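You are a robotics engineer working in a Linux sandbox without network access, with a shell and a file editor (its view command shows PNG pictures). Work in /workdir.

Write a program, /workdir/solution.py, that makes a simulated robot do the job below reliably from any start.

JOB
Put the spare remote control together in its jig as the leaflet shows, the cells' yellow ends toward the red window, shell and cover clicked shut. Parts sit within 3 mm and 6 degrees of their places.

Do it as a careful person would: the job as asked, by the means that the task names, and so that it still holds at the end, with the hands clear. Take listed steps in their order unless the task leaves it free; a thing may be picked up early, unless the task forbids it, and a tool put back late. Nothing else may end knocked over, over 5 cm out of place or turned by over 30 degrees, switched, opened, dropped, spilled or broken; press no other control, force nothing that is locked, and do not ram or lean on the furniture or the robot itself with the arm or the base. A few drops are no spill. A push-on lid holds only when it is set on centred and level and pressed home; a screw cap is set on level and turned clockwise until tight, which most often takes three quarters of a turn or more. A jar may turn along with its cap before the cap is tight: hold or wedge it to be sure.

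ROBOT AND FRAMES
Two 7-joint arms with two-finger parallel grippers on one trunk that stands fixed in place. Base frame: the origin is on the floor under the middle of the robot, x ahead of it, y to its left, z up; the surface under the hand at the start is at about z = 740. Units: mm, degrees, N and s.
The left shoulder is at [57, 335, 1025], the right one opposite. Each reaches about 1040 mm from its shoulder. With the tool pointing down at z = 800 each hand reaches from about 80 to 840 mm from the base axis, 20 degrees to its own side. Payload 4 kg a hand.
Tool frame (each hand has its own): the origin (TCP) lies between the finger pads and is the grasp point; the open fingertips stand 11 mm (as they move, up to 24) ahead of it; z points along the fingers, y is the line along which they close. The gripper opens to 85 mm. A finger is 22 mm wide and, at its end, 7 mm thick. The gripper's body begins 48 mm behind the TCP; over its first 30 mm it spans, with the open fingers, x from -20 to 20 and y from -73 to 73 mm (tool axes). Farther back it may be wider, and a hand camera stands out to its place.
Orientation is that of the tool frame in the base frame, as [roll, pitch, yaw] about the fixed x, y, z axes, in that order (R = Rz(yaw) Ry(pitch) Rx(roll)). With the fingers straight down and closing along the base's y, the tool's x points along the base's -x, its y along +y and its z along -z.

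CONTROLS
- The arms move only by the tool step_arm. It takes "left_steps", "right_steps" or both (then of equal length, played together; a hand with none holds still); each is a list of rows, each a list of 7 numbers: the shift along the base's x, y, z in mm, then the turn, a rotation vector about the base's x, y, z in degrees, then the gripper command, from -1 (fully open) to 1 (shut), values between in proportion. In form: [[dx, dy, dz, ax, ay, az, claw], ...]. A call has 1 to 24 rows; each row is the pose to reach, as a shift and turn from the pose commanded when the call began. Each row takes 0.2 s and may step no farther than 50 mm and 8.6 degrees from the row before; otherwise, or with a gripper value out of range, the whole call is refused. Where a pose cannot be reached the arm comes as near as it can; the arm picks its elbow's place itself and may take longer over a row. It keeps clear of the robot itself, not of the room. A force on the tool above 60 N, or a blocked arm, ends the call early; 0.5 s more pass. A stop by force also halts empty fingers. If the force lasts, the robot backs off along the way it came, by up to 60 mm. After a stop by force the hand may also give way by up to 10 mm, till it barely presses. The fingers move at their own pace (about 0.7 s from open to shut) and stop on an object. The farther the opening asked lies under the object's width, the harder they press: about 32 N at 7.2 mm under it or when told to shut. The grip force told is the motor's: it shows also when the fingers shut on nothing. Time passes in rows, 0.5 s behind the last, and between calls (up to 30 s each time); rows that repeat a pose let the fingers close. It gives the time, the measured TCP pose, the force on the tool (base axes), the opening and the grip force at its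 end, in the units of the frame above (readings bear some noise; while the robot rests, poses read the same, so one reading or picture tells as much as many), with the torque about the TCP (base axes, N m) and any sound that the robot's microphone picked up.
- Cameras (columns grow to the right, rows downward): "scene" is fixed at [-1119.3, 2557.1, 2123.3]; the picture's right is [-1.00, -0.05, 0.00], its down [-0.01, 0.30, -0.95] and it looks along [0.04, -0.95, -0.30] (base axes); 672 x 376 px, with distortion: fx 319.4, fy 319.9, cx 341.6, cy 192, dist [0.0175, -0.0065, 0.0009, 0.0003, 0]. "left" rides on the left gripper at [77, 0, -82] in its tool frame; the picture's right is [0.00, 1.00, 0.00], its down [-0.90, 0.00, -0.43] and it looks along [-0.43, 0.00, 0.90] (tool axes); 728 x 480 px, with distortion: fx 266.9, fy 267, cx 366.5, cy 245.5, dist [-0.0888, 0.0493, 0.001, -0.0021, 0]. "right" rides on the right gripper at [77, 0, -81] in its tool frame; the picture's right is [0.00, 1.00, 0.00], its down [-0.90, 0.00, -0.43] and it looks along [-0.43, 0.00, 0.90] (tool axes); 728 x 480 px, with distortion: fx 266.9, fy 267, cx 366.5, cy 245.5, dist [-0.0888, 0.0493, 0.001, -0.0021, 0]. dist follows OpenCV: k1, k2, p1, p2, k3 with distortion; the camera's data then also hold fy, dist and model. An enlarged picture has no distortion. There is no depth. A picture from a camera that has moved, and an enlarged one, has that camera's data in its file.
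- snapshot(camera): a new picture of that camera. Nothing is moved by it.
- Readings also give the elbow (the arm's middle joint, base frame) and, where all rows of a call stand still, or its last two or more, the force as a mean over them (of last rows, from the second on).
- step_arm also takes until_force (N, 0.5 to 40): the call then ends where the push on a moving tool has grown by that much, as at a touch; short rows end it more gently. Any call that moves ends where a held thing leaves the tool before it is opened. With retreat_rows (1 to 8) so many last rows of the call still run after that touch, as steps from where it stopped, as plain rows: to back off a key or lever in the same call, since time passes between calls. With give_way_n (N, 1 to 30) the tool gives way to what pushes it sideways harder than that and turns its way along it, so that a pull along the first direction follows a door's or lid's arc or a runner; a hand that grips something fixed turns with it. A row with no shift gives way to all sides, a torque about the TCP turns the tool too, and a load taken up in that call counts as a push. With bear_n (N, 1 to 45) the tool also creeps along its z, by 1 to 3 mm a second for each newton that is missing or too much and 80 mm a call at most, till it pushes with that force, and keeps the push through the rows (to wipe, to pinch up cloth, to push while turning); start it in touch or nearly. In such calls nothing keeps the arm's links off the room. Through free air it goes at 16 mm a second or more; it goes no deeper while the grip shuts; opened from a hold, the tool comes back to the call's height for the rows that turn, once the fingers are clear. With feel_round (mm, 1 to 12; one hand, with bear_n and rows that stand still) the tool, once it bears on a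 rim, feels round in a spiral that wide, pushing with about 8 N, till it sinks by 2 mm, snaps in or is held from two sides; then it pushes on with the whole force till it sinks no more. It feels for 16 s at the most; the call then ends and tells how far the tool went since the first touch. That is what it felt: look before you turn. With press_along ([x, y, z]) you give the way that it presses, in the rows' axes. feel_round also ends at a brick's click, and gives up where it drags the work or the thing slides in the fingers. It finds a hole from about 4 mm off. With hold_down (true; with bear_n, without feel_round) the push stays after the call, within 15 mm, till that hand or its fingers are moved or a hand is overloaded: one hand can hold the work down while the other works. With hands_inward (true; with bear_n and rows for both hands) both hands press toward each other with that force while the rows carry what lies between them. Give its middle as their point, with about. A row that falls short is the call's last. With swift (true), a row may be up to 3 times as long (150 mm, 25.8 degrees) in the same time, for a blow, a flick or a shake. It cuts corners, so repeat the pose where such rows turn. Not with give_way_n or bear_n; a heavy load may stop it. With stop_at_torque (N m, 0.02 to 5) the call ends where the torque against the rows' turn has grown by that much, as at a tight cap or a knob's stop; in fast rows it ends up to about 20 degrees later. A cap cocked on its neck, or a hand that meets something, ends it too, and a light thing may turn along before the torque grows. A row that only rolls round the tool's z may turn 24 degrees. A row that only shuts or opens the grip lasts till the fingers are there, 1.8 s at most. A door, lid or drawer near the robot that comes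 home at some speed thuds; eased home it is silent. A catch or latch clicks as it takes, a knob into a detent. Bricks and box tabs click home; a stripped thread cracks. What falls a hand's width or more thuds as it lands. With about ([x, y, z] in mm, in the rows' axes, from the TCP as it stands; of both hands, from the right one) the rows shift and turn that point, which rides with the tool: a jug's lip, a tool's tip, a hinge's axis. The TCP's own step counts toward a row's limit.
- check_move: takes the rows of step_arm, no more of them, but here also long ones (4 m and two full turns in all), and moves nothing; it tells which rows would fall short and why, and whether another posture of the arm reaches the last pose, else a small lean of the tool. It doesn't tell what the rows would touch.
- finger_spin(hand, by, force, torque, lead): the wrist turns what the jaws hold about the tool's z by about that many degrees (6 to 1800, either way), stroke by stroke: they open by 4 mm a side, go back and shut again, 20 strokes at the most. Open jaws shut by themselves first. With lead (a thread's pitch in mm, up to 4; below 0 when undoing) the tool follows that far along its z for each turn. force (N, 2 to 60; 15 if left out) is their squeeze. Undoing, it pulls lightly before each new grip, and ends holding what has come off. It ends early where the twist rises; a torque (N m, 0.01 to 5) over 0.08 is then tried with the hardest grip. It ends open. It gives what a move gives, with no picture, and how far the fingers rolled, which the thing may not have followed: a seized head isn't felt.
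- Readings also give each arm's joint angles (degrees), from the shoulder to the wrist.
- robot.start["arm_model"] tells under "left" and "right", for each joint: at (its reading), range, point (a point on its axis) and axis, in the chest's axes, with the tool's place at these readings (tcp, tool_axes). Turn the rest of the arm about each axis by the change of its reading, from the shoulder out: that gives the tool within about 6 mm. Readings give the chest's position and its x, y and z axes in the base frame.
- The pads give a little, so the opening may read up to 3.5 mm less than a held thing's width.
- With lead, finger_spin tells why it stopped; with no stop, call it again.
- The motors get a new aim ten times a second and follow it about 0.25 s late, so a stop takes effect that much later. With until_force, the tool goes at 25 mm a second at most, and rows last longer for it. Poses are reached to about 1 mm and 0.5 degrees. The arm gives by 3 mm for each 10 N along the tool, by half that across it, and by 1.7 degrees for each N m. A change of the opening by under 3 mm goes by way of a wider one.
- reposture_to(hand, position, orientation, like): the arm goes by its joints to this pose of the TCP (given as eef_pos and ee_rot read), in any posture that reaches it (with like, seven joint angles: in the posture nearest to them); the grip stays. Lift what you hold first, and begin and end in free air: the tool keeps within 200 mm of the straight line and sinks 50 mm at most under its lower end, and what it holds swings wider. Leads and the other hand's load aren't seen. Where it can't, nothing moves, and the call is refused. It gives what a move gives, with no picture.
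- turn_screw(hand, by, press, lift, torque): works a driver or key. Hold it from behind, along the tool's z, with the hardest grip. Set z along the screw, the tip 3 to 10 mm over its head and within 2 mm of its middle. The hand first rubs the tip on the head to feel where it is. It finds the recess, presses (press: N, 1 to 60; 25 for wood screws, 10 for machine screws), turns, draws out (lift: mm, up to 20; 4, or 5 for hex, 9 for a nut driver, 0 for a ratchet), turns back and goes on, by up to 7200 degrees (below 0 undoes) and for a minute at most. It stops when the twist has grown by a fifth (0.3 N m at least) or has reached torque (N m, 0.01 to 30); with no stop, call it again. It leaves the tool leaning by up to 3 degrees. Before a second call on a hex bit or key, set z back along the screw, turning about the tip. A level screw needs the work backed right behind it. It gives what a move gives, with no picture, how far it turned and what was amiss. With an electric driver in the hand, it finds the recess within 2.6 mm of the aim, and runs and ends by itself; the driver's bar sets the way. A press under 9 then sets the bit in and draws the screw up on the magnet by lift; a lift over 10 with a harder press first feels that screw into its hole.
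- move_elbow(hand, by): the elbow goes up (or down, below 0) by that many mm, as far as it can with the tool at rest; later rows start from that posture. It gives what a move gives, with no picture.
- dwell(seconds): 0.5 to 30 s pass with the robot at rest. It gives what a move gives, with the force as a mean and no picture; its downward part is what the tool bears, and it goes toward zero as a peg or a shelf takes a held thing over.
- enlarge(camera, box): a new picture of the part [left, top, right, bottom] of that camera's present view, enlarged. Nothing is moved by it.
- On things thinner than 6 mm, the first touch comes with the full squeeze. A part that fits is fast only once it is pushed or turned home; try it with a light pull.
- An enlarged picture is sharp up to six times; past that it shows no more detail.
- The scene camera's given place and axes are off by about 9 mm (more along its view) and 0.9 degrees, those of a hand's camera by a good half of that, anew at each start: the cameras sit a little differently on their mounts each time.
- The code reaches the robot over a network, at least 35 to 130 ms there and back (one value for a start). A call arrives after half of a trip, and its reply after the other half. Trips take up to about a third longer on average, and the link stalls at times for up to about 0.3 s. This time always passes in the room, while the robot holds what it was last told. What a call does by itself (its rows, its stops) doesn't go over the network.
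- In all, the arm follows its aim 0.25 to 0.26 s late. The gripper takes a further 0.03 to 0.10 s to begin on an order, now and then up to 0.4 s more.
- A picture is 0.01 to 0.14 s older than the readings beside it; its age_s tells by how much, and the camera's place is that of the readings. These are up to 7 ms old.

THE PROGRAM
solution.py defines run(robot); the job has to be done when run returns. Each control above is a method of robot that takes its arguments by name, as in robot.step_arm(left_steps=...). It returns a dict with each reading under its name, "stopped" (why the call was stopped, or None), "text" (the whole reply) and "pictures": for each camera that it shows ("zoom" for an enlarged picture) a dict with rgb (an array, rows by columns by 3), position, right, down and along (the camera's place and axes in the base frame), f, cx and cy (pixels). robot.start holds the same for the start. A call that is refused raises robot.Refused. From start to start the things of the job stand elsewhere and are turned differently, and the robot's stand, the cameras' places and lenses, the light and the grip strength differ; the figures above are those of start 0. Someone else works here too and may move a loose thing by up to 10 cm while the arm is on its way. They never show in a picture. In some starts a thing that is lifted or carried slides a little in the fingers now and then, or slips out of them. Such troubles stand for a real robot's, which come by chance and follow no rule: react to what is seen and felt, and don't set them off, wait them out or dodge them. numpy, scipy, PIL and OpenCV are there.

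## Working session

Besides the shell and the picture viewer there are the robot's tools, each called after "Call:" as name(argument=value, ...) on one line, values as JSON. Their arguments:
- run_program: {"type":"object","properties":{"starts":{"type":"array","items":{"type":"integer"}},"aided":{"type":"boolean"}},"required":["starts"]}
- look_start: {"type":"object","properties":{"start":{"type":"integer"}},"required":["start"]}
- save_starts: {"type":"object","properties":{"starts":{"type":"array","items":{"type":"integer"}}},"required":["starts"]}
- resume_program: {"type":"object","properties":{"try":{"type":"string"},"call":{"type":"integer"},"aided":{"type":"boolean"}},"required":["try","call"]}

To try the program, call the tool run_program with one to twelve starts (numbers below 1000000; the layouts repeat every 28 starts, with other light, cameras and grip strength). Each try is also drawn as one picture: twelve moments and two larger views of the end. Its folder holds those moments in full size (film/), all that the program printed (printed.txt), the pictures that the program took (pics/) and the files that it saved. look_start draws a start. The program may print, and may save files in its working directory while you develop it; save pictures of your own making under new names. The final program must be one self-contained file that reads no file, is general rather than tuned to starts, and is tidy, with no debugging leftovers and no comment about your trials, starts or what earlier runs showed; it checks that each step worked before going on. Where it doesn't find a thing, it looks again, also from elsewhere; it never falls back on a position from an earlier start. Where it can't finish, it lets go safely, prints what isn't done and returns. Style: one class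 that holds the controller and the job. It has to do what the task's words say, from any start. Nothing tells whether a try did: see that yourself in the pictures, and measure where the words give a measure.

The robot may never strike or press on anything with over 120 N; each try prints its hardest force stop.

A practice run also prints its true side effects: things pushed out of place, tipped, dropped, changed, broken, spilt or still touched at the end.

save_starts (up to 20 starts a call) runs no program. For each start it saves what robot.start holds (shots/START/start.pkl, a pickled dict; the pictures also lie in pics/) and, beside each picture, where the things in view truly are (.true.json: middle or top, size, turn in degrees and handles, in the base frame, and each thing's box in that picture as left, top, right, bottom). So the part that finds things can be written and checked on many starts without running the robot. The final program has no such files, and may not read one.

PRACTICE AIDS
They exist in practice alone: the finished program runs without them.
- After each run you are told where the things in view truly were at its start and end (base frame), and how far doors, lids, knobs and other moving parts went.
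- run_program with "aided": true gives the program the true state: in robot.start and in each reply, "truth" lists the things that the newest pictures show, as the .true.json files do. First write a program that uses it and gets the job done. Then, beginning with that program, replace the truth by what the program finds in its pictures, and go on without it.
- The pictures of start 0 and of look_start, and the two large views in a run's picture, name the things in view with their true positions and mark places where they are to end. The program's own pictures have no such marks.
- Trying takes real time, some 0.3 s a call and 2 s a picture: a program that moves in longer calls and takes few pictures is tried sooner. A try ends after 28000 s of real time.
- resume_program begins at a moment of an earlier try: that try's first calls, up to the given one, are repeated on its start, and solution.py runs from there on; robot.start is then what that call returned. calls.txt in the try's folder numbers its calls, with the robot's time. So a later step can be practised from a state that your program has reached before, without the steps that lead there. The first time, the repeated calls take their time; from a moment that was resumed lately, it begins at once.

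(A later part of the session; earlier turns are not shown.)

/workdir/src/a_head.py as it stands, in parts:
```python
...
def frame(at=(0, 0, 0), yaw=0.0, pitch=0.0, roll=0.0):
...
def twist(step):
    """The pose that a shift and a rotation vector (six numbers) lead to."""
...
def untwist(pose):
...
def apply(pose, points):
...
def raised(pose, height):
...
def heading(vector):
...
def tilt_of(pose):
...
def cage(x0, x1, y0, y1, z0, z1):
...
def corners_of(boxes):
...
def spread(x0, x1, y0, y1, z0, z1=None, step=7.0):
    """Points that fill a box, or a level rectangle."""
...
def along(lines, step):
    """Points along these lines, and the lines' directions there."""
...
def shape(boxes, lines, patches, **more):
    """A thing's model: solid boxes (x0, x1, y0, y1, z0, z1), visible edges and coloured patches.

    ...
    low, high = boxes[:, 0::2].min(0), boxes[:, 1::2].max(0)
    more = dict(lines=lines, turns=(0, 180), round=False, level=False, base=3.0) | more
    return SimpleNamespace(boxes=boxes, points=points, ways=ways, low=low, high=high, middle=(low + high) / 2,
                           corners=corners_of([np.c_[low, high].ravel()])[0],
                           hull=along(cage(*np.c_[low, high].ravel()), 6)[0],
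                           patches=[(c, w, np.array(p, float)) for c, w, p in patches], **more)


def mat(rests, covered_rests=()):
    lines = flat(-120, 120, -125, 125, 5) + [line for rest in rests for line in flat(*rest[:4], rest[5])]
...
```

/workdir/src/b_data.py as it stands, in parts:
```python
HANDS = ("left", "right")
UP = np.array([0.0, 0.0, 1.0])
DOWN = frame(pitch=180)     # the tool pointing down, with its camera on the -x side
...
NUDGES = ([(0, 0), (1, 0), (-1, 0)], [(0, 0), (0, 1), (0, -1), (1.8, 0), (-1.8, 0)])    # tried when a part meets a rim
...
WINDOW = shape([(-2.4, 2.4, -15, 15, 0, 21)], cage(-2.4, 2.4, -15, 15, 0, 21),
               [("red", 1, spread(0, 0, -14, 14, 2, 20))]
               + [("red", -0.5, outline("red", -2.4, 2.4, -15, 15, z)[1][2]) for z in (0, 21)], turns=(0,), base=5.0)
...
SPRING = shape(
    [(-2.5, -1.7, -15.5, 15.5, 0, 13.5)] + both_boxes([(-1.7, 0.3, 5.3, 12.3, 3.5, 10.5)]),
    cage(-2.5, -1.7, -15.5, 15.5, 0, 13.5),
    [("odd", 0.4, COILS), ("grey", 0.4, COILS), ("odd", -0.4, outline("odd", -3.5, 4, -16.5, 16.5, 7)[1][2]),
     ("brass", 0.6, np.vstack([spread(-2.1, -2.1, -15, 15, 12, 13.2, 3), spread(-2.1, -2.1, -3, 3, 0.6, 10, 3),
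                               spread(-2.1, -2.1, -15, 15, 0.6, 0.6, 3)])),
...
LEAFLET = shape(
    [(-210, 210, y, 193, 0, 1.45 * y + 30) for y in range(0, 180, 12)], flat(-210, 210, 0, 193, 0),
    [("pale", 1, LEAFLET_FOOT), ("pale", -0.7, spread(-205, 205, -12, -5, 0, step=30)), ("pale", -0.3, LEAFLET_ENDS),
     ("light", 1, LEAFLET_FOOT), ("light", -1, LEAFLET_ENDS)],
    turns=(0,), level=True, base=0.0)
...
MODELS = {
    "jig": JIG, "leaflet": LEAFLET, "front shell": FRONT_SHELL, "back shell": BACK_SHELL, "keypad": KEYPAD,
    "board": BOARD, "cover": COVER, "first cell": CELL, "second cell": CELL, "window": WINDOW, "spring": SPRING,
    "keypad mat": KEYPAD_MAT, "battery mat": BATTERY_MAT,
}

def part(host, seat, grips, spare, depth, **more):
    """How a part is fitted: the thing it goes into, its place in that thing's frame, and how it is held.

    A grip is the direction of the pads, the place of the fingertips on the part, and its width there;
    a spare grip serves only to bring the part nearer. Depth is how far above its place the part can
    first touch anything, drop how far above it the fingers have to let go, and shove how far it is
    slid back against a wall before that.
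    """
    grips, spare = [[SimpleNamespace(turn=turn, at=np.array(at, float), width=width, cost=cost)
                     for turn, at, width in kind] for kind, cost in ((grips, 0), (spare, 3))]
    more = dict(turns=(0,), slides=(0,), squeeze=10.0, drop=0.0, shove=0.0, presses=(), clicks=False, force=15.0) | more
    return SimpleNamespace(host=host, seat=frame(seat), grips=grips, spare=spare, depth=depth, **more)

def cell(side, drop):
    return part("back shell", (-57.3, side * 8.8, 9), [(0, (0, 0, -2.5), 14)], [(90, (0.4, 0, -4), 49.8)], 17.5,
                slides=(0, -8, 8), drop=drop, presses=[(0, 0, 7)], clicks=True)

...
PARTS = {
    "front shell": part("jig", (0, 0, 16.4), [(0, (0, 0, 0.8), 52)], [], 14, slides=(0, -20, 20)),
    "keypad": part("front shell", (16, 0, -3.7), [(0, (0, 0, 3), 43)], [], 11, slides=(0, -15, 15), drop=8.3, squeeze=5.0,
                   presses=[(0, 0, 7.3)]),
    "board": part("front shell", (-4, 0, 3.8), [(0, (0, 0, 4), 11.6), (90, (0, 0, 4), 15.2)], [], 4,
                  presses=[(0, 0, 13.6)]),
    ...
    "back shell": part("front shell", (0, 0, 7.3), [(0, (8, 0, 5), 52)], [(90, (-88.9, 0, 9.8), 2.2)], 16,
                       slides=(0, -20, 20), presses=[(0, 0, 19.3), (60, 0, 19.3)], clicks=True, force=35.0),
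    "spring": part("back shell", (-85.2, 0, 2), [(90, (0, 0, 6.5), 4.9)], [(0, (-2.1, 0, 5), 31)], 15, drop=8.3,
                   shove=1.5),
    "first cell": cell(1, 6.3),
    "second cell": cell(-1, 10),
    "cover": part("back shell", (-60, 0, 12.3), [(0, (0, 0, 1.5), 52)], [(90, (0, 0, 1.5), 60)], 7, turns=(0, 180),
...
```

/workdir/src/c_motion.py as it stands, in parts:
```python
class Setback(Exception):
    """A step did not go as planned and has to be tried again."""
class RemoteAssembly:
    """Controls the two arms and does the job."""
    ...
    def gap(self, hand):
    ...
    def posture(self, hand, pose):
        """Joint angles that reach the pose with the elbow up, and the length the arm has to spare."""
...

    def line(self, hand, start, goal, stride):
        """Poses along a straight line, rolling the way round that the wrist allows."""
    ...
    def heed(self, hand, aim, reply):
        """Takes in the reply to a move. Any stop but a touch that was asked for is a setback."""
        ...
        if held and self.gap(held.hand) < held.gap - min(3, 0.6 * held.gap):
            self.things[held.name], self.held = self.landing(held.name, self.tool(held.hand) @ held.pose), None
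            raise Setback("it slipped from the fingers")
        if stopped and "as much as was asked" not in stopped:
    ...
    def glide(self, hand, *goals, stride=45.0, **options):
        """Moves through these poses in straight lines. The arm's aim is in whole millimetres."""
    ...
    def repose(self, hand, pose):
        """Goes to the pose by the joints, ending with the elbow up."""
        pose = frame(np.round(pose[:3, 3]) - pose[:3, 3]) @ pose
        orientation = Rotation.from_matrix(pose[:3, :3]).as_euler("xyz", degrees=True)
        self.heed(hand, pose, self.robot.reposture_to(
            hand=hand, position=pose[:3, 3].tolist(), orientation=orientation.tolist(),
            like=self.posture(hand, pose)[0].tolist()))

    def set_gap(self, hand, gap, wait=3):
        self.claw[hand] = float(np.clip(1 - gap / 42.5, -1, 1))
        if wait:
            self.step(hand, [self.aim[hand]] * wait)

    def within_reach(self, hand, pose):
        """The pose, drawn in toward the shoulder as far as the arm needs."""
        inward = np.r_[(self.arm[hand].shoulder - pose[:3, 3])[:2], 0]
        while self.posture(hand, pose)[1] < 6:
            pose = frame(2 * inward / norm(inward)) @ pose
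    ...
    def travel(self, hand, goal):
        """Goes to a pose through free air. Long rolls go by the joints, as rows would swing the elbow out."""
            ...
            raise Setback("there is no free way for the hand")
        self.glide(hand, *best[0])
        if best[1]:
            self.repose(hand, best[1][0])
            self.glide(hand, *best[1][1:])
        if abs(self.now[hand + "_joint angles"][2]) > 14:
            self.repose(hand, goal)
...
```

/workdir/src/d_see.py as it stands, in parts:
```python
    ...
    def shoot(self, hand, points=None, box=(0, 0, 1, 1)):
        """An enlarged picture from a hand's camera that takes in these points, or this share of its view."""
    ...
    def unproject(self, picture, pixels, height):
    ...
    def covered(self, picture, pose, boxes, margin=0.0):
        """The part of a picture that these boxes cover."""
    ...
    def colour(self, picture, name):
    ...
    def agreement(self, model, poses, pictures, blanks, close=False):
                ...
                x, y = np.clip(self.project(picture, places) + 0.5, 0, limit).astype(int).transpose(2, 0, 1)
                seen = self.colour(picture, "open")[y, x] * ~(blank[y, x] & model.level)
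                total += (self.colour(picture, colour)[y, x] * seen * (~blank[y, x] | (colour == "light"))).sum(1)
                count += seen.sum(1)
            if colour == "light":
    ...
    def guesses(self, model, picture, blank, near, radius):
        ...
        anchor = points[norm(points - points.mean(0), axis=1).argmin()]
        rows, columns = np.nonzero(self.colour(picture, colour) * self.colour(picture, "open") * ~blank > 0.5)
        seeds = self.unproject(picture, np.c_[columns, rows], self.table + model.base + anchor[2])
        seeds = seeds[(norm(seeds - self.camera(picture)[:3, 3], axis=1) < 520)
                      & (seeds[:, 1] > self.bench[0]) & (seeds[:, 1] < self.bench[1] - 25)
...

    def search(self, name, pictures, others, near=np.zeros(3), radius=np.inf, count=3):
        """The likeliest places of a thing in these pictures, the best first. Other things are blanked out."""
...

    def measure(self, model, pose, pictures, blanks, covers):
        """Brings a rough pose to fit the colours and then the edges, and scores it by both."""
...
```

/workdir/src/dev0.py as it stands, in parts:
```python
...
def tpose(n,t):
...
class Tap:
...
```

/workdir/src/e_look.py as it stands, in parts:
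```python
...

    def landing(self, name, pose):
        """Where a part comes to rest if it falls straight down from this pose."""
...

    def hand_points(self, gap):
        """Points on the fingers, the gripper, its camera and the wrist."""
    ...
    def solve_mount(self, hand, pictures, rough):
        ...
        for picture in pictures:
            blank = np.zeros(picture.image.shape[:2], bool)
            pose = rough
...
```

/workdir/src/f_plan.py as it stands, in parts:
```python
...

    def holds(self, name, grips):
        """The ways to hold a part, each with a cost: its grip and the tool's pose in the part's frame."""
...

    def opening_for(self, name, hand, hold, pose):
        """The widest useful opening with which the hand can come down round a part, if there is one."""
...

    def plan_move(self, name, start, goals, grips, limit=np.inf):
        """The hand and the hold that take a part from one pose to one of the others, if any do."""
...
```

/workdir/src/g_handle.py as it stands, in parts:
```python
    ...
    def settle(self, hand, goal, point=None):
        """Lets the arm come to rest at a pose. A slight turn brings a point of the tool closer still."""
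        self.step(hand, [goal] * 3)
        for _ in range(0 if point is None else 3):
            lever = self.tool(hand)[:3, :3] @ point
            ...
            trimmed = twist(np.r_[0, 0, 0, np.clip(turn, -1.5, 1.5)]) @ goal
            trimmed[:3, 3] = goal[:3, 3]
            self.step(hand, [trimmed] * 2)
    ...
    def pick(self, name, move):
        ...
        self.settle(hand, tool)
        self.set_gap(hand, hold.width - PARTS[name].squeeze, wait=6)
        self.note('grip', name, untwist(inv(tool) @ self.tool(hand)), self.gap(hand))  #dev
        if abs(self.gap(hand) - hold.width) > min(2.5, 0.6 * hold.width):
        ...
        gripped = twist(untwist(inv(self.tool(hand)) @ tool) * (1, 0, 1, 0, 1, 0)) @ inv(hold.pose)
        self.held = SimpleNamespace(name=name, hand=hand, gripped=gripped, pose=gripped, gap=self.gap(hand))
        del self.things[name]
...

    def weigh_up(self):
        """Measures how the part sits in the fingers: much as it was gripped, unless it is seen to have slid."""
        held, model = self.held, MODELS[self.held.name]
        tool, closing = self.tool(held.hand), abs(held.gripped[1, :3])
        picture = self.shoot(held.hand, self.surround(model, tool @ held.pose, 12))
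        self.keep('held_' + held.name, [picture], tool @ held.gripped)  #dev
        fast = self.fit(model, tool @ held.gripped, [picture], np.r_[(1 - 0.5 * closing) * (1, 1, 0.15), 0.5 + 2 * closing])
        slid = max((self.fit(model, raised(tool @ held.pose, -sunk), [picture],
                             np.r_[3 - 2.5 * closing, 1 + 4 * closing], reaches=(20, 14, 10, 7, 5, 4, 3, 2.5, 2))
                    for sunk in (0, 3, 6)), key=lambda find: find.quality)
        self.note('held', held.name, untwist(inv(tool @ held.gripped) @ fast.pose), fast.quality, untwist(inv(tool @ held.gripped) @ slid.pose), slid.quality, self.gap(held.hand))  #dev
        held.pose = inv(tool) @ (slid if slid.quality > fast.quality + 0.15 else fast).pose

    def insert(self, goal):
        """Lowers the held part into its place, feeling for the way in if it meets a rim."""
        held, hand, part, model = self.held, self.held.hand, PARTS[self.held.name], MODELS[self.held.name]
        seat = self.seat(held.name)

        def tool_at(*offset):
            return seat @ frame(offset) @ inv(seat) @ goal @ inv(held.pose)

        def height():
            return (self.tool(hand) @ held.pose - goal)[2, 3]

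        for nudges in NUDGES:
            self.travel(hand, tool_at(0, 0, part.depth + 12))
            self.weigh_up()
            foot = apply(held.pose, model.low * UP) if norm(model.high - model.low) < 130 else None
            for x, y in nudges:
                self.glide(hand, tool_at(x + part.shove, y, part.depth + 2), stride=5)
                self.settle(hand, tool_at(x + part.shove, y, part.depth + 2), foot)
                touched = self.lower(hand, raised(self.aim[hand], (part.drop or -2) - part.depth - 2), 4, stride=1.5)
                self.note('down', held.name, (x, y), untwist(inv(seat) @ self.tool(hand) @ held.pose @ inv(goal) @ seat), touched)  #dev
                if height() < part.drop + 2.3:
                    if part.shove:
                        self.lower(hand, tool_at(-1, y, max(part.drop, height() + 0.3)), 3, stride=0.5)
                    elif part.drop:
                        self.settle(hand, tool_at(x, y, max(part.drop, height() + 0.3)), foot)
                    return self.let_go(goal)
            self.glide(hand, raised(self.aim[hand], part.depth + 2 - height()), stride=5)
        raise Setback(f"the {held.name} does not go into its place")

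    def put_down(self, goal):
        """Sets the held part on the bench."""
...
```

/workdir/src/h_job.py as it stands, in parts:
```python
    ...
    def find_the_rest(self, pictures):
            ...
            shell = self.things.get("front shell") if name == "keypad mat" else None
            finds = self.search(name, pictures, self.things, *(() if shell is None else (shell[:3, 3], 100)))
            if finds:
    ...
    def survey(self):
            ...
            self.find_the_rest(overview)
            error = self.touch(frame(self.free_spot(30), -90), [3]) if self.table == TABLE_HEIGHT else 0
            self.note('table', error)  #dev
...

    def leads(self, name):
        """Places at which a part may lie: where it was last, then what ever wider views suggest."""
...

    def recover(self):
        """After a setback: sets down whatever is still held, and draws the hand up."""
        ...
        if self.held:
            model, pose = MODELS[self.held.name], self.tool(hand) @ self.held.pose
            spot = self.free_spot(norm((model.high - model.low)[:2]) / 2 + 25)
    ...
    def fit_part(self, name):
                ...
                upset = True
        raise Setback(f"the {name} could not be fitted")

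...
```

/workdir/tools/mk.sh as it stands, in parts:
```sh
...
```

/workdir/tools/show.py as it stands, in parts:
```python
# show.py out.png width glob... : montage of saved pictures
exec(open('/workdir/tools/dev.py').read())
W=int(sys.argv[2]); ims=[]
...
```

Call:
resume_program(try="runs/020_start28", call=450)

```text
start 28: the program ran to its end; ended at 919 s after 4 calls; force stops 0; side effects: none; picture: runs/023_start28/film.png
truly, at the start (base frame, mm): front shell middle [626.0, 368.0, 757.0], turned -93.0 degrees; rubber keypad middle [705.0, 348.0, 757.0], turned -93.0 degrees; green circuit board middle [866.0, 402.0, 750.0], turned -49.0 degrees; red window middle [656.0, -210.0, 755.0], turned -89.0 degrees; spring contact middle [680.0, -146.0, 752.0], turned -37.0 degrees; back shell middle [689.0, -333.0, 750.0], turned 5.0 degrees; battery cell middle [522.0, -73.0, 747.0], turned -42.0 degrees; battery cell middle [579.0, 73.0, 747.0], turned -27.0 degrees; battery cover middle [613.0, -146.0, 749.0], turned 120.0 degrees; remote jig middle [680.0, 100.0, 755.0], turned -90.0 degrees; keypad mat middle [706.0, 364.0, 746.0], turned -93.0 degrees; battery mat middle [730.0, -173.0, 753.0], turned -89.0 degrees
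truly, at the end (base frame, mm): front shell middle [680.0, 99.0, 760.0], turned -90.0 degrees; rubber keypad middle [680.0, 84.0, 757.0], turned -90.0 degrees; green circuit board middle [681.0, 102.0, 767.0], turned -90.0 degrees; red window middle [681.0, 15.0, 769.0], turned -90.0 degrees; spring contact middle [681.0, 184.0, 772.0], turned -89.0 degrees; back shell middle [680.0, 99.0, 773.0], turned -90.0 degrees; battery cell middle [671.0, 156.0, 773.0], turned -90.0 degrees; battery cell middle [689.0, 156.0, 773.0], turned -90.0 degrees; battery cover middle [612.0, -148.0, 749.0], turned 121.0 degrees; battery mat middle [730.0, -173.0, 753.0], turned -89.0 degrees; remote jig middle [680.0, 100.0, 755.0], turned -90.0 degrees; remote leaflet middle [975.0, 100.0, 873.0], turned -90.0 degrees
[614.6, -147.2, 766.8] 67.9 0.1 [0.0, -0.4, 0.2] None
time_s: 915.5
left_eef_pos: [616.7, -147.6, 772.3]
left_ee_rot: [179.3, -3.7, -59.1]
left_force: [0.5, 1.1, 4.8]
left_mean force: [0.64, 0.99, 4.55]
left_wrist_torque: [-0.04, 0.03, -0.02]
left_finger_gap: 43.2
left_finger_force: 2.3
left_joint angles: [37.6, 75.4, -12.0, 24.7, 10.0, 77.1, 16.9]
left_elbow: [386.0, 87.2, 1132.1]
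right_eef_pos: [361.7, -402.2, 938.4]
right_ee_rot: [-179.8, 0.0, 47.5]
right_force: [0.3, 0.3, 0.2]
right_mean force: [0.15, -0.02, 0.04]
right_wrist_torque: [0.0, -0.03, 0.0]
right_finger_gap: 84.9
right_finger_force: 0.0
right_joint angles: [-4.4, 8.5, 10.6, 119.5, -2.1, 52.4, 63.7]
right_elbow: [119.9, -342.9, 1438.3]
left joints allow a turn about the tool's z o
[616.5, -147.7, 772.3] 43.2 2.0 [1.1, 1.8, 5.4] None
[616.6, -147.5, 772.8] 68.5 0.0 [-0.1, -0.2, -0.1] None
```

```bash
cd /workdir; cat > src/dev6.py <<'E'
def run(robot):
    def p(t,a): print(t,a['left_eef_pos'][2],a['left_finger_gap'],a['left_finger_force'],a['left_force'][2],(a['stopped'] or '')[:40],[l for l in a['text'].split('\n') if 'left_' not in l and 'right' not in l and 'joints' not in l and 'chest' not in l and 'time' not in l and 'pic' not in l]); return a
    a=p('s',robot.start); z0=a['left_eef_pos'][2]
    for dz,gaps in ((0,(62,56,50,42)),(0,(56,42)),(0,(47,)),(2,(42,))):
        for g in gaps: a=p(g,robot.step_arm(left_steps=[[0,0,0,0,0,0,1-g/42.5]]*5))
        a=robot.step_arm(left_steps=[[0,0,0,0,0,0,1-68/42.5]]*5)
        a=p('back',robot.step_arm(left_steps=[[0,0,round(z0+dz+(1 if gaps==(47,) else 0)-a['left_eef_pos'][2]),0,0,0,1-68/42.5]]*4))
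E
tools/mk.sh src/dev0.py src/dev6.py
```

```text
(no output)
```

Call:
resume_program(try="runs/020_start28", call=450)

```text
start 28: the program ran to its end; ended at 940 s after 16 calls; force stops 0; side effects: none; picture: runs/024_start28/film.png
truly, at the start (base frame, mm): front shell middle [626.0, 368.0, 757.0], turned -93.0 degrees; rubber keypad middle [705.0, 348.0, 757.0], turned -93.0 degrees; green circuit board middle [866.0, 402.0, 750.0], turned -49.0 degrees; red window middle [656.0, -210.0, 755.0], turned -89.0 degrees; spring contact middle [680.0, -146.0, 752.0], turned -37.0 degrees; back shell middle [689.0, -333.0, 750.0], turned 5.0 degrees; battery cell middle [522.0, -73.0, 747.0], turned -42.0 degrees; battery cell middle [579.0, 73.0, 747.0], turned -27.0 degrees; battery cover middle [613.0, -146.0, 749.0], turned 120.0 degrees; remote jig middle [680.0, 100.0, 755.0], turned -90.0 degrees; keypad mat middle [706.0, 364.0, 746.0], turned -93.0 degrees; battery mat middle [730.0, -173.0, 753.0], turned -89.0 degrees
truly, at the end (base frame, mm): front shell middle [680.0, 99.0, 760.0], turned -90.0 degrees; back shell middle [680.0, 99.0, 773.0], turned -90.0 degrees; battery cover middle [610.0, -148.0, 749.0], turned 121.0 degrees; battery mat middle [730.0, -173.0, 753.0], turned -89.0 degrees; remote jig middle [680.0, 100.0, 755.0], turned -90.0 degrees; remote leaflet middle [975.0, 100.0, 873.0], turned -90.0 degrees
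s 766.8 67.9 0.1 0.2  []
62 767.5 62.0 0.0 0.3  []
56 767.5 56.2 0.2 -0.3  []
50 767.8 52.0 3.7 0.6  []
42 767.9 52.0 21.7 1.6  []
back 766.6 68.4 0.2 0.8  []
56 766.8 56.5 0.0 0.4  []
42 766.7 52.1 21.4 -0.8  []
back 766.7 68.5 0.1 -0.1  []
47 768.2 52.3 11.7 2.5  []
back 767.5 68.4 0.0 -0.4  []
42 772.6 42.3 0.1 1.2 stopped in row 4 (left hand): the held t ['stopped in row 4 (left hand): the held thing left the tool; the commanded pose is now the measured one']
back 769.2 68.6 0.0 -0.8  []
```

```bash
cd /workdir; cat > tools/ed.py <<'E'
def sub(f,*pairs):
    p='/workdir/src/'+f; s=open(p).read()
    for a,b in zip(pairs[::2],pairs[1::2]):
        assert s.count(a)==1,(f,s.count(a),a)
        s=s.replace(a,b)
    open(p,'w').write(s)
def cut(f,start,end,new):
    p='/workdir/src/'+f; s=open(p).read()
    assert s.count(start)==1,(f,start); i=s.index(start); j=s.index(end,i+1) if end else len(s)
    open(p,'w').write(s[:i]+new+s[j:])
E
python3 - <<'E'
import sys; sys.path.insert(0,'/workdir/tools')
from ed import *
sub('a_head.py','''round=False, level=False, base=3.0) | more''','''round=False, level=False, base=3.0, stance=np.eye(4)) | more''',
'''                           hull=along(cage(*np.c_[low, high].ravel()), 6)[0],
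''','''                           hull=along(cage(*np.c_[low, high].ravel()), 6)[0], bulk=spread(*np.c_[low, high].ravel()),
''',
'''def mat(rests''','''def fallen(model, **turn):
    """The model of a thing that has fallen over. Its stance is the pose of the thing's own frame in it."""
    corners = apply(frame(**turn), model.corners)
    stance = frame(-np.r_[corners.mean(0)[:2], corners[:, 2].min()], **turn)
    boxes = [np.c_[points.min(0), points.max(0)].ravel() for points in apply(stance, corners_of(model.boxes))]
    patches = [(colour, weight, apply(stance, points)) for colour, weight, points in model.patches]
    return shape(boxes, apply(stance, model.lines), patches, turns=(0,), stance=stance)


def mat(rests''')
sub('b_data.py','''

def part(host''','''FALLEN = {"window": [fallen(WINDOW, pitch=90)], "spring": [fallen(SPRING, pitch=90), fallen(SPRING, pitch=-90)]}


def part(host''',
'''    first touch anything, drop how far above it the fingers have to let go, and shove how far it is
    slid back against a wall before that.
''','''    first touch anything, and drop how far above it the fingers have to let go. A shove is the direction
    along x and the height in which the part is slid against a wall on its way down.
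''',
'shove=0.0,','shove=(0, 0),','shove=1.5)','shove=(-1, 8.3))','drop=drop, presses=[(0, 0, 7)], clicks=True)','drop=drop, shove=(1, 15), presses=[(0, 0, 7)], clicks=True)',
'[(0, (0, 0, 3), 43)], [], 11, slides=(0, -15, 15), drop=8.3, squeeze=5.0,\n                   presses','[(0, (0, 0, 2.5), 43)], [], 11, slides=(0, -15, 15, -35, 35),\n                   drop=8.8, squeeze=5.0, presses',
'cell(-1, 10)','cell(-1, 9.7)','slides=(0, -8, 8)','slides=(0, -8, 8, -15, 15)',
'[], 14, slides=(0, -20, 20))','[], 14, slides=(0, -20, 20, -45, 45))','slides=(0, -20, 20), presses','slides=(0, -20, 20, 40), presses')

sub('c_motion.py','''        self.heed(hand, pose, self.robot.reposture_to(
            hand=hand, position=pose[:3, 3].tolist(), orientation=orientation.tolist(),
            like=self.posture(hand, pose)[0].tolist()))
''','''        try:
            self.heed(hand, pose, self.robot.reposture_to(
                hand=hand, position=pose[:3, 3].tolist(), orientation=orientation.tolist(),
                like=self.posture(hand, pose)[0].tolist()))
        except self.robot.Refused:
            way = self.line(hand, self.aim[hand], pose, 45)
            self.note('refused', len(way))  #dev
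            if len(way) <= 8:
                self.step(hand, way)
            else:
                self.repose(hand, way[len(way) // 2])
                self.repose(hand, pose)
''','"""Goes to the pose by the joints, ending with the elbow up."""','"""Goes to the pose by the joints, ending with the elbow up; in parts if it can\'t be done at once."""',
'''        self.glide(hand, *best[0])
''','''        stride = 25 if self.held else 45
        self.glide(hand, *best[0], stride=stride)
''','self.glide(hand, *best[1][1:])','self.glide(hand, *best[1][1:], stride=stride)',
'''        if abs(self.now[hand + "_joint angles"][2]) > 14:''','''        if abs(self.now[hand + "_joint angles"][2]) > 16:''',
'''    def line(self''','''    def strain(self, hand, pose):
        """A cost for poses near full stretch, where the arm is less exact."""
        return (max(0, 45 - self.posture(hand, pose)[1]) / 16) ** 2

    def line(self''')

sub('d_see.py','''                seen = self.colour(picture, "open")[y, x] * ~(blank[y, x] & model.level)
                total += (self.colour(picture, colour)[y, x] * seen * (~blank[y, x] | (colour == "light"))).sum(1)
''','''                blanked = blank[y, x] > (places[..., 2] + 1) * (weight > 0)
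                seen = self.colour(picture, "open")[y, x] * ~(blanked & model.level)
                total += (self.colour(picture, colour)[y, x] * seen * (~blanked | (colour == "light"))).sum(1)
''',
'''        rows, columns = np.nonzero(self.colour(picture, colour) * self.colour(picture, "open") * ~blank > 0.5)
        seeds = self.unproject(picture, np.c_[columns, rows], self.table + model.base + anchor[2])
''','''        rows, columns = np.nonzero(self.colour(picture, colour) * self.colour(picture, "open") * (blank < np.inf) > 0.5)
        heights = np.maximum(self.table + model.base, blank[rows, columns, None] - model.low[2])
        seeds = self.unproject(picture, np.c_[columns, rows], heights + anchor[2])
''')
cut('d_see.py','    def search(','    def measure(','''    def blank(self, picture, others, beneath):
        """A map of the height up to which the other things explain each pixel; without limit unless they may lie beneath."""
        tops = np.zeros(picture.image.shape[:2])
        for name, pose in others.items():
            for box, corners in zip(MODELS[name].boxes, corners_of(MODELS[name].boxes)):
                mask = self.covered(picture, pose, [box], 1.5)
                tops[mask] = np.maximum(tops[mask], apply(pose, corners)[:, 2].max() if name in beneath else np.inf)
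        return tops

    def search(self, name, pictures, others, near=np.zeros(3), radius=np.inf, count=3, dropped=False):
        """The likeliest places of a thing in these pictures, the best first.

        The other things are blanked out. A dropped part may lie on top of them, or have fallen over.
        """
        others = {other: pose for other, pose in others.items() if "mat" in name or "mat" not in other}
        beneath = [other for other in others if dropped and MODELS[other] not in (MODELS[name], LEAFLET)]
        blanks = [self.blank(picture, others, beneath) for picture in pictures]
        covers, finds = [(pose, MODELS[other].boxes) for other, pose in others.items()], []
        for model in [MODELS[name]] + FALLEN.get(name, []) * dropped:
            for pose in self.shortlist(model, pictures, blanks, near, radius, count):
                pose = self.polish(model, pose, pictures, blanks)[1]
                finds.append(max((self.measure(model, pose @ frame(yaw=turn), pictures, blanks, covers)
                                  for turn in model.turns), key=lambda find: find.score))
                finds[-1].pose = finds[-1].pose @ model.stance
        return sorted(finds, key=lambda find: -find.score)

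    def shortlist(self, model, pictures, blanks, near, radius, count):
        """The guesses that agree best with all the pictures and are not alike."""
        guesses = [guess for picture, blank in zip(pictures, blanks)
                   for guess in self.guesses(model, picture, blank, near, radius)]
        if not guesses:
            return []
        scores, poses = map(np.array, zip(*guesses))
        apart, chosen = np.clip(norm(model.high - model.low) / 6, 15, 30), []
        for pose in poses[np.argsort(-scores - self.agreement(model, poses, pictures, blanks))]:
            if len(chosen) < count and all(norm((pose - other)[:2, 3]) > apart for other in chosen):
                chosen.append(pose)
        return chosen

''')
sub('d_see.py','MODELS[other] not in (MODELS[name], LEAFLET)','other != "leaflet" and MODELS[other] is not MODELS[name]')
sub('e_look.py','blank = np.zeros(picture.image.shape[:2], bool)','blank = np.zeros(picture.image.shape[:2])')
cut('e_look.py','    def landing(','    def hand_points(','''    def height_over_support(self, name, pose):
        """How far a part would sink from this pose before it met anything."""
        points, least = apply(pose, MODELS[name].bulk), np.inf
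        for place, boxes in self.obstacles(self.active, name):
            local = apply(inv(place), points)[:, None]
            over = (local > boxes[:, 0::2]).all(2) & (local[..., :2] < boxes[:, 1:4:2]).all(2)
            least = (local[..., 2] - boxes[:, 5])[over].min(initial=least)
        return least

''')
sub('c_motion.py','''            self.things[held.name], self.held = self.landing(held.name, self.tool(held.hand) @ held.pose), None
''','''            pose, self.held = self.tool(held.hand) @ held.pose, None
            self.things[held.name] = raised(pose, -self.height_over_support(held.name, pose))
''')

cut('f_plan.py','    def holds(','    def opening_for(','''    def holds(self, grips, slides, best_lean=0):
        """The ways to hold a part, each with a cost: its grip and the tool's pose in the part's frame."""
        holds, leans = [], [lean for lean in range(-65, 66, 5) if abs(abs(lean) - best_lean) <= 40 - best_lean / 2]
        for grip, turn, lean, slide in product(grips, (0, 180), leans, slides):
            pose = frame(yaw=grip.turn + turn) @ DOWN @ frame(pitch=lean)
            tip = self.tip(grip.width)
            pose[:3, 3] = (grip.at + apply(frame(yaw=grip.turn), (slide, 0, 0))
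                           - apply(pose, (-7 * np.tanh(5 * pose[2, 0]), 0, tip - 3)))
            pose[2, 3] += grip.at[2] - apply(pose, [(-11, 0, tip), (11, 0, tip)])[:, 2].min()
            cost = ((abs(lean) - best_lean) / 12) ** 2 + abs(slide) / 10 + grip.cost
            holds.append(SimpleNamespace(cost=cost, width=grip.width, pose=pose))
        return holds

''')
cut('f_plan.py','    def plan_move(',None,'''    def plan_move(self, name, start, goals, holds, final=False):
        """The best hand and hold that take a part from one pose to one of the others, if any do."""
        options = []
        for hand, hold in product(HANDS, holds):
            if self.reaches(hand, start @ hold.pose):
                cost = hold.cost + self.strain(hand, start @ hold.pose) / 3
                options += [(cost + self.strain(hand, goal @ hold.pose) + rank / 100, hand, hold, goal)
                            for rank, goal in enumerate(goals) if self.reaches(hand, goal @ hold.pose)]
        openings = {}
        for cost, hand, hold, goal in sorted(options, key=lambda option: option[0]):
            if (hand, id(hold)) not in openings:
                openings[hand, id(hold)] = self.opening_for(name, hand, hold, start)
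            if openings[hand, id(hold)] and self.reaches(hand, raised(goal @ hold.pose, 35)):
                if final or self.opening_for(name, hand, hold, goal):
                    return SimpleNamespace(cost=cost, hand=hand, hold=hold, opening=openings[hand, id(hold)],
                                           goal=goal, final=final)
        return None

    def free_spots(self, name):
        """Bare places on the bench for a part, beginning with those that both hands reach with ease."""
        model, obstacles, spots = MODELS[name], self.obstacles("left", name)[1:], []
        radius = norm((model.high - model.low)[:2]) / 2 + 30
        disc = spread(-radius, radius, -radius, radius, 3, step=10)
        disc = disc[norm(disc, axis=1) < radius + 1]
        for spot in sorted(spread(380, 800, -400, 400, self.table, step=20),
                           key=lambda spot: norm(spot[:2] - (490, self.things["jig"][1, 3] / 2))):
            if all(norm(spot - other) > 110 for other in spots) and self.clearance(spot + disc, obstacles) > 5:
                spots.append(spot)
                yield spot - model.low[2] * UP
        raise Setback(f"no hand can move the {name} to a free place")

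    def plan_raising(self, name):
        """A move that stands a fallen part up. The fingers take it leaning one way and set it down leaning the other."""
        model = min(FALLEN[name], key=lambda model: tilt_of(self.things[name] @ inv(model.stance)))
        grip = SimpleNamespace(turn=0, at=0.7 * UP, width=2 * model.high[1], cost=0)
        holds = self.holds([grip], (model.high[0] - 1.5) * np.array([-1, -0.7, 0.7, 1]), 45)
        for hold in holds:
            hold.pose = inv(model.stance) @ hold.pose
        upside_down = frame(2 * MODELS[name].middle * UP, roll=180)
        for spot in self.free_spots(name):
            stops = [frame(spot + UP, yaw) @ flip for flip in (np.eye(4), upside_down) for yaw in range(0, 360, 30)]
            move = self.plan_move(name, self.things[name], stops, holds)
            if move:
                return move

    def plan(self, name):
        """The next move of a part: to its place if a good hold allows that, or else to a spot in between."""
        part, start = PARTS[name], self.things[name]
        if name in FALLEN and tilt_of(start) > 50:
            return self.plan_raising(name)
        seats = sorted((self.seat(name) @ frame(yaw=turn) for turn in part.turns),
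                       key=lambda seat: -seat[:3, 0] @ start[:3, 0])
        holds = self.holds(part.grips, part.slides)
        direct = self.plan_move(name, start, seats, holds, True)
        if direct and direct.cost < 4.5:
            return direct
        for spot in self.free_spots(name):
            stops = sorted((frame(spot, yaw) for yaw in range(0, 360, 30)), key=lambda stop: -stop[:3, 0] @ start[:3, 0])
            onward = [self.plan_move(name, stop, seats, holds, True) for stop in stops]
            least = min([move.cost for move in onward if move], default=np.inf)
            if direct and direct.cost < least + 2.5:
                return direct
            stops = [stop for stop, move in zip(stops, onward) if move and move.cost < least + 0.3]
            move = self.plan_move(name, start, stops, holds + self.holds(part.spare, part.slides)) or direct
            if move:
                return move
''')

sub('g_handle.py','''        """Lets the arm come to rest at a pose. A slight turn brings a point of the tool closer still."""
        self.step(hand, [goal] * 3)
''','''        """Lets the arm come to rest at a pose, aiming off as needed. A slight turn brings a point closer still."""
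        self.step(hand, [goal] * 3)
        for _ in range(3):
            miss = (goal - self.tool(hand))[:3, 3]
            self.note('miss', miss, self.now[hand + '_joint angles'][3])  #dev
            if abs(miss).max() < 0.75:
                break
            self.step(hand, [frame(np.round(np.clip(miss, -1, 1))) @ self.aim[hand]] * 3)
''','trimmed[:3, 3] = goal[:3, 3]','trimmed[:3, 3] = self.aim[hand][:3, 3]',
'''        self.set_gap(hand, hold.width - PARTS[name].squeeze, wait=6)
''','''        self.set_gap(hand, hold.width + 2.8)
        self.set_gap(hand, hold.width - PARTS[name].squeeze, wait=5)
''',
'''gripped=gripped, pose=gripped, gap=self.gap(hand))''','''gripped=gripped, pose=gripped, gap=self.gap(hand),
                                    upward=abs(pose[2, :3]))''')
cut('g_handle.py','    def weigh_up(','    def put_down(','''    def weigh_up(self):
        """Measures how the part sits in the fingers: as high as it was gripped, unless it is seen to have slid."""
        held, model = self.held, MODELS[self.held.name]
        tool, closing, reaches = self.tool(held.hand), abs(held.gripped[1, :3]), (20, 14, 10, 7, 5, 4, 3, 2.5, 2)
        picture = self.shoot(held.hand, self.surround(model, tool @ held.pose, 12))
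        self.keep('held_' + held.name, [picture], tool @ held.gripped)  #dev
        doubt = np.r_[1.5 - closing - 1.3 * held.upward * (1 - closing), 0.5 + 2 * closing]
        fast = max((self.fit(model, tool @ held.gripped, [picture], doubt, reaches=reaches[first:])
                    for first in (0, 2)), key=lambda find: find.quality)
        slid = max((self.fit(model, raised(tool @ held.pose, -sunk), [picture],
                             np.r_[3 - 2.5 * closing, 1 + 4 * closing], reaches=reaches)
                    for sunk in (0, 3, 6)), key=lambda find: find.quality)
        self.note('held', held.name, untwist(inv(tool @ held.gripped) @ fast.pose), fast.quality, untwist(inv(tool @ held.gripped) @ slid.pose), slid.quality, self.gap(held.hand))  #dev
        sank = (fast.pose - slid.pose)[2, 3] > 1.5
        held.pose = inv(tool) @ (slid if slid.quality > fast.quality + (0.02 if sank else 0.15) else fast).pose

    def insert(self, goal):
        """Lowers the held part into its place, feeling for the way in if it meets a rim."""
        held, hand, part, model = self.held, self.held.hand, PARTS[self.held.name], MODELS[self.held.name]
        seat, (way, level) = self.seat(held.name), part.shove

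        def tool_at(*offset):
            return seat @ frame(offset) @ inv(seat) @ goal @ inv(held.pose)

        def sinks_to(height):
            above = (self.tool(hand) @ held.pose - goal)[2, 3]
            self.lower(hand, raised(self.aim[hand], (height or -2) - above), 4, stride=1.5)
            self.note('down', held.name, (x, y), height, untwist(inv(seat) @ self.tool(hand) @ held.pose @ inv(goal) @ seat))  #dev
            return (self.tool(hand) @ held.pose - goal)[2, 3] < height + (1.6 if height else 2.2)

        for nudges in NUDGES:
            self.travel(hand, tool_at(0, 0, part.depth + 12))
            self.weigh_up()
            foot = apply(held.pose, model.low * UP) if norm(model.high - model.low) < 130 else None
            for x, y in nudges:
                start = tool_at(x - 1.5 * way, y, part.depth + 2)
                self.glide(hand, start, stride=5)
                self.settle(hand, start, foot)
                if not way or sinks_to(level):
                    if way:
                        self.lower(hand, frame(3.5 * way * seat[:3, 0]) @ self.aim[hand], 3, stride=0.5)
                    if sinks_to(part.drop):
                        if part.drop and not way:
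                            self.settle(hand, tool_at(0, 0, part.drop + 0.5), foot)
                        return self.let_go(goal)
                self.glide(hand, raised(self.aim[hand], (start - self.aim[hand])[2, 3]), stride=5)
        raise Setback(f"the {held.name} does not go into its place")

''')
cut('h_job.py','    def leads(','    def recover(','''    def leads(self, name, dropped):
        """Places at which a part may lie: where it was last, then what ever wider views suggest."""
        last = self.things.pop(name, None)
        if last is not None:
            yield last
            pictures = self.close_ups(name, last, distance=280, margin=130)
            self.keep('round_' + name, pictures, last)  #dev
            middle = apply(last, MODELS[name].middle)
            finds = self.search(name, pictures, self.things, middle, 170, 5, dropped)
            yield from (find.pose for find in finds[:3])
        yield from self.dev_leads(name)  #dev
        for yaw in (90, -90):
            pictures = self.scan(yaw)
            self.keep('scan_' + name, pictures)  #dev
            finds = self.search(name, pictures, self.things, count=8, dropped=dropped)
            yield from (find.pose for find in finds[:4])

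    def locate(self, name, dropped):
        """Measures closely how a loose part lies."""
        model = MODELS[name]
        for pose in self.leads(name, dropped):
            for _ in range(2):
                pictures, middle = self.close_ups(name, pose, margin=16 + 14 * dropped), apply(pose, model.middle)
                self.keep('close_' + name, pictures, pose)  #dev
                finds = self.search(name, pictures, self.things, middle, 25 + 15 * dropped, 3, dropped)
                self.note('seen', name, *[(f.colours, f.quality, tilt_of(f.pose), self.terr(name, f.pose)) for f in finds[:1]])  #dev
                finds = self.dev_finds(name, pictures, finds, middle)  #dev
                if not finds or finds[0].colours < 0.5 or finds[0].quality < 0.45:
                    break
                pose = finds[0].pose
                if norm(apply(pose, model.middle) - middle) < 14:
                    hover = self.height_over_support(name, pose)
                    self.things[name] = raised(pose, -hover if abs(hover) < 1.6 and tilt_of(pose) % 90 < 2.5 else 0)
                    return
        raise Setback(f"the {name} is not to be seen")

    def near_seat(self, name, pose, distance, angle):
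        """Whether a pose is within so many mm and degrees of a part's place."""
        misses = [untwist(inv(self.seat(name) @ frame(yaw=turn)) @ pose) for turn in PARTS[name].turns]
        return any(norm(miss[:3] * (1, 1, 0.5 if PARTS[name].presses else 1)) < distance
                   and norm(miss[3 + MODELS[name].round:]) < angle for miss in misses)

    def feels_seated(self, name, forces):
        """Presses on a part, and tells whether it is down at its proper height."""
        for point in PARTS[name].presses:
            height = self.touch(self.seat(name) @ frame(point, PARTS[name].grips[0].turn), forces)
            self.note('press', name, forces, height, self.clicks)  #dev
            if not -2.2 < height < 1.0:
                return False
        return True

    def looks_seated(self, name):
        """Looks at a part that should be in its place, and notes where exactly it is."""
        seat = self.seat(name)
        pictures = self.close_ups(name, seat, count=2)
        self.keep('set_' + name, pictures, seat)  #dev
        find = self.refit(name, pictures, seat, (2, 2, 0.02 if PARTS[name].presses else 2, 2, 2, 2))
        self.note('set', name, untwist(inv(seat) @ find.pose), find.quality, 'truth', self.terr(name, seat))  #dev
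        if find.quality < 0.45 or not self.near_seat(name, find.pose, 2.8, 5):
            return False
        self.things[name] = find.pose
        return True

    def confirm(self, name):
        """Presses a part home and checks it. Parts whose click has not been heard to hold are pressed again."""
        if not self.feels_seated(name, [8]):
            return False
        clicking = [other for other in self.fitted + [name] if PARTS[other].clicks]
        for other in [name] if name == "cover" else clicking[::-1]:
            if PARTS[name].clicks and self.clicks < len(clicking):
                self.feels_seated(other, [3, PARTS[other].force])
        return self.looks_seated(name)

''')
cut('h_job.py','            model, pose = MODELS[self.held.name], self','        raise Setback(f"the {name} could not be fitted")','''            pose = self.tool(hand) @ self.held.pose
            self.put_down(frame(next(self.free_spots(self.held.name)), heading(pose[:3, 0])))

    def advance(self, name, dropped):
        """Moves a part one stage nearer to its place. Tells whether it then sits there."""
        self.locate(name, dropped)
        if self.near_seat(name, self.things[name], 2.5, 4) and self.confirm(name):
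            return True
        move = self.plan(name)
        self.note('plan', name, move.hand, 180 - tilt_of(move.hold.pose), move.hold.width, move.opening, move.final, move.cost)  #dev
        self.pick(name, move)
        if not move.final:
            self.put_down(move.goal)
            return False
        self.insert(move.goal)
        if not self.confirm(name):
            raise Setback("it does not sit right")
        return True

    def fit_part(self, name):
        """Brings a part to its place, beginning anew after each setback."""
        upset = False
        for attempt in range(14):
            try:
                if upset:
                    self.recover()
                upset = False
                if self.advance(name, dropped=attempt > 0):
                    return self.fitted.append(name)
            except (Setback, self.robot.Refused) as trouble:
                print(f"Setback with the {name}: {trouble}")
                self.note('SETBACK', name, trouble)  #dev
                self.dev_trouble(name, trouble)  #dev
                upset = True
''')
sub('h_job.py','frame(self.free_spot(30), -90)','frame(next(self.free_spots("cover")), -90)',
"self.search(name, pictures, self.things, *(() if shell is None else (shell[:3, 3], 100)))",
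"self.search(name, pictures, self.things, *(() if shell is None else (shell[:3, 3], 100)),\n                                count=8 if name == \"spring\" else 3)")
E
cat > src/dev5.py <<'E'
import os
DROP=float(os.environ.get('X','0'))
FALLBACK=True
def _leads(c,name):
    if FALLBACK and name in c.robot.T:
        t=c.robot.T[name]
        if 'cell' in name:
            ts=[c.robot.T[k] for k in c.robot.T if 'cell' in k]; o=[p for k,p in c.things.items() if 'cell' in k]
            t=max(ts,key=lambda t:min([norm(p[:3,3]-t['centre']) for p in o],default=0))
        c.note('TRUTH LEAD',name,t['centre'],t['yaw'],t['tilt']); print('truth lead',name); c.cheat=t
        yield tpose(name,t)
        raise Setback('giving up')
def _finds(c,name,pictures,finds,middle):
    t=getattr(c,'cheat',None); c.cheat=None
    if t is None or (finds and finds[0].colours>.5 and finds[0].quality>.45 and norm(c.terr(name,finds[0].pose)[:3])<2.5): return finds
    m=MODELS[name]; out=[]
    for a in range(0,360,30):
        for dy in (-8,0,8) if t['tilt']<50 else range(0,360,20):
            P=frame(t['centre'])@twist(np.r_[0,0,0,t['tilt']*np.cos(np.radians(a)),t['tilt']*np.sin(np.radians(a)),0])@frame(yaw=t['yaw']+dy)@frame(-m.middle)
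            out.append(c.refit(name,pictures,P,2))
    f=max(out,key=lambda f:f.quality); f.colours=1; c.note('TRUTH FIT',f.quality,tilt_of(f.pose),c.terr(name,f.pose)); print('truth fit',name)
    return [f]
def _trouble(c,name,e):
    c.bad=getattr(c,'bad',[])+[name+str(e)]
    if 'giving up' in str(e) or ('slipped' not in str(e) and c.bad.count(c.bad[-1])>2): raise Setback('dev stop')
RemoteAssembly.dev_leads=_leads; RemoteAssembly.dev_finds=_finds; RemoteAssembly.dev_trouble=_trouble
_step=RemoteAssembly.step
def step(c,hand,poses,**o):
    h=c.held
    if h and not hasattr(h,'doom'):
        h.doom=c.rng.random()<DROP/(1+2*c.drops.count(h.name)); h.at=c.rng.choice([3,15,30,50,80,120,200])
    if h and h.doom and not o:
        seat=c.seat(h.name)
        for k,p in enumerate(poses):
            if norm((p@h.pose-seat)[:2,3])<h.at and len(poses)>1:
                h.doom=False; c.drops.append(h.name); aim=c.aim[hand]; claw=c.claw[hand]
                ps=(list(poses)+[poses[-1]]*3)[:k+2][:19]; ps+=[ps[-1]]*5; j=max(0,min(k,17)-1)
                rows=[[*(q-aim)[:3,3].tolist(),*untwist(q@inv(aim))[3:].tolist(),(1-(h.gap+5)/42.5) if j<=i<j+4 else claw] for i,q in enumerate(ps)]
                c.note('INJECT',h.name,h.at)
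                return c.heed(hand,ps[-1],c.robot.step_arm(**{hand+'_steps':rows}))
    return _step(c,hand,poses,**o)
RemoteAssembly.step=step
def run(robot):
    c=RemoteAssembly(Tap(robot)); c.rng=np.random.default_rng(int(abs(robot.start['pictures']['left']['rgb'].sum()))); c.drops=[]
    try: c.assemble()
    finally: print('t',c.now['time_s'],'clicks',c.clicks,'injected',c.drops)
E
sed -i "s/^DROP=.*/DROP=0.5/; /^import os$/d" src/dev5.py
tools/mk.sh src/dev0.py src/dev5.py && echo ok; cat tmp/pl.py
```

```text
ok
exec(open('tools/dev.py').read())
def world(s):
    c=offline(s); T={}; truth({'truth':truths(s)},T)
    for f in glob.glob(f'runs/*_start{s}/truth.pkl'):
        t=load(f)
        if isinstance(t,dict) and len(t)>len(T): T=t
    if 'jig' not in T: T['jig']=dict(centre=[T['leaflet']['centre'][0]-295,T['leaflet']['centre'][1],755],yaw=-90)
    c.things={n:tpose(n,t) for n,t in T.items() if n in MODELS}
    J=c.things['jig']; c.things['leaflet']=frame((J[0,3]+195,J[1,3],740),-90); c.bench=(J[1,3]-625,J[1,3]+625)
    return c,T
def one(s):
    c,T=world(s); o=f'{s:2d}'
    for n,p in PARTS.items():
        if n not in c.things: c.things[n]=c.seat(n); continue
        if T[n]['tilt'] and 'cell' not in n: c.things[n]=raised(c.things[n],3)
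        lean=lambda r:'%s%.0f/%.0f'%(r.hand[0].upper(),180-tilt_of(r.hold.pose),r.hold.width)
        t0=time.time(); w=''
        for k in range(3):
            try: r=c.plan(n)
            except Setback: w+=f'XXX{c.things[n][:2,3]}'; break
            w+=lean(r)+'>'; c.things[n]=r.goal
            if r.goal[2,3]>752: break
        if k or 'X' in w or r.hold.cost>3: o+=f' {n}:{w}({time.time()-t0:.0f}s)'
        c.things[n]=c.seat(n)
    return o
from multiprocessing import Pool
if __name__=='__main__':
    with Pool(2) as p: print('\n'.join(p.map(one,range(28))))
```

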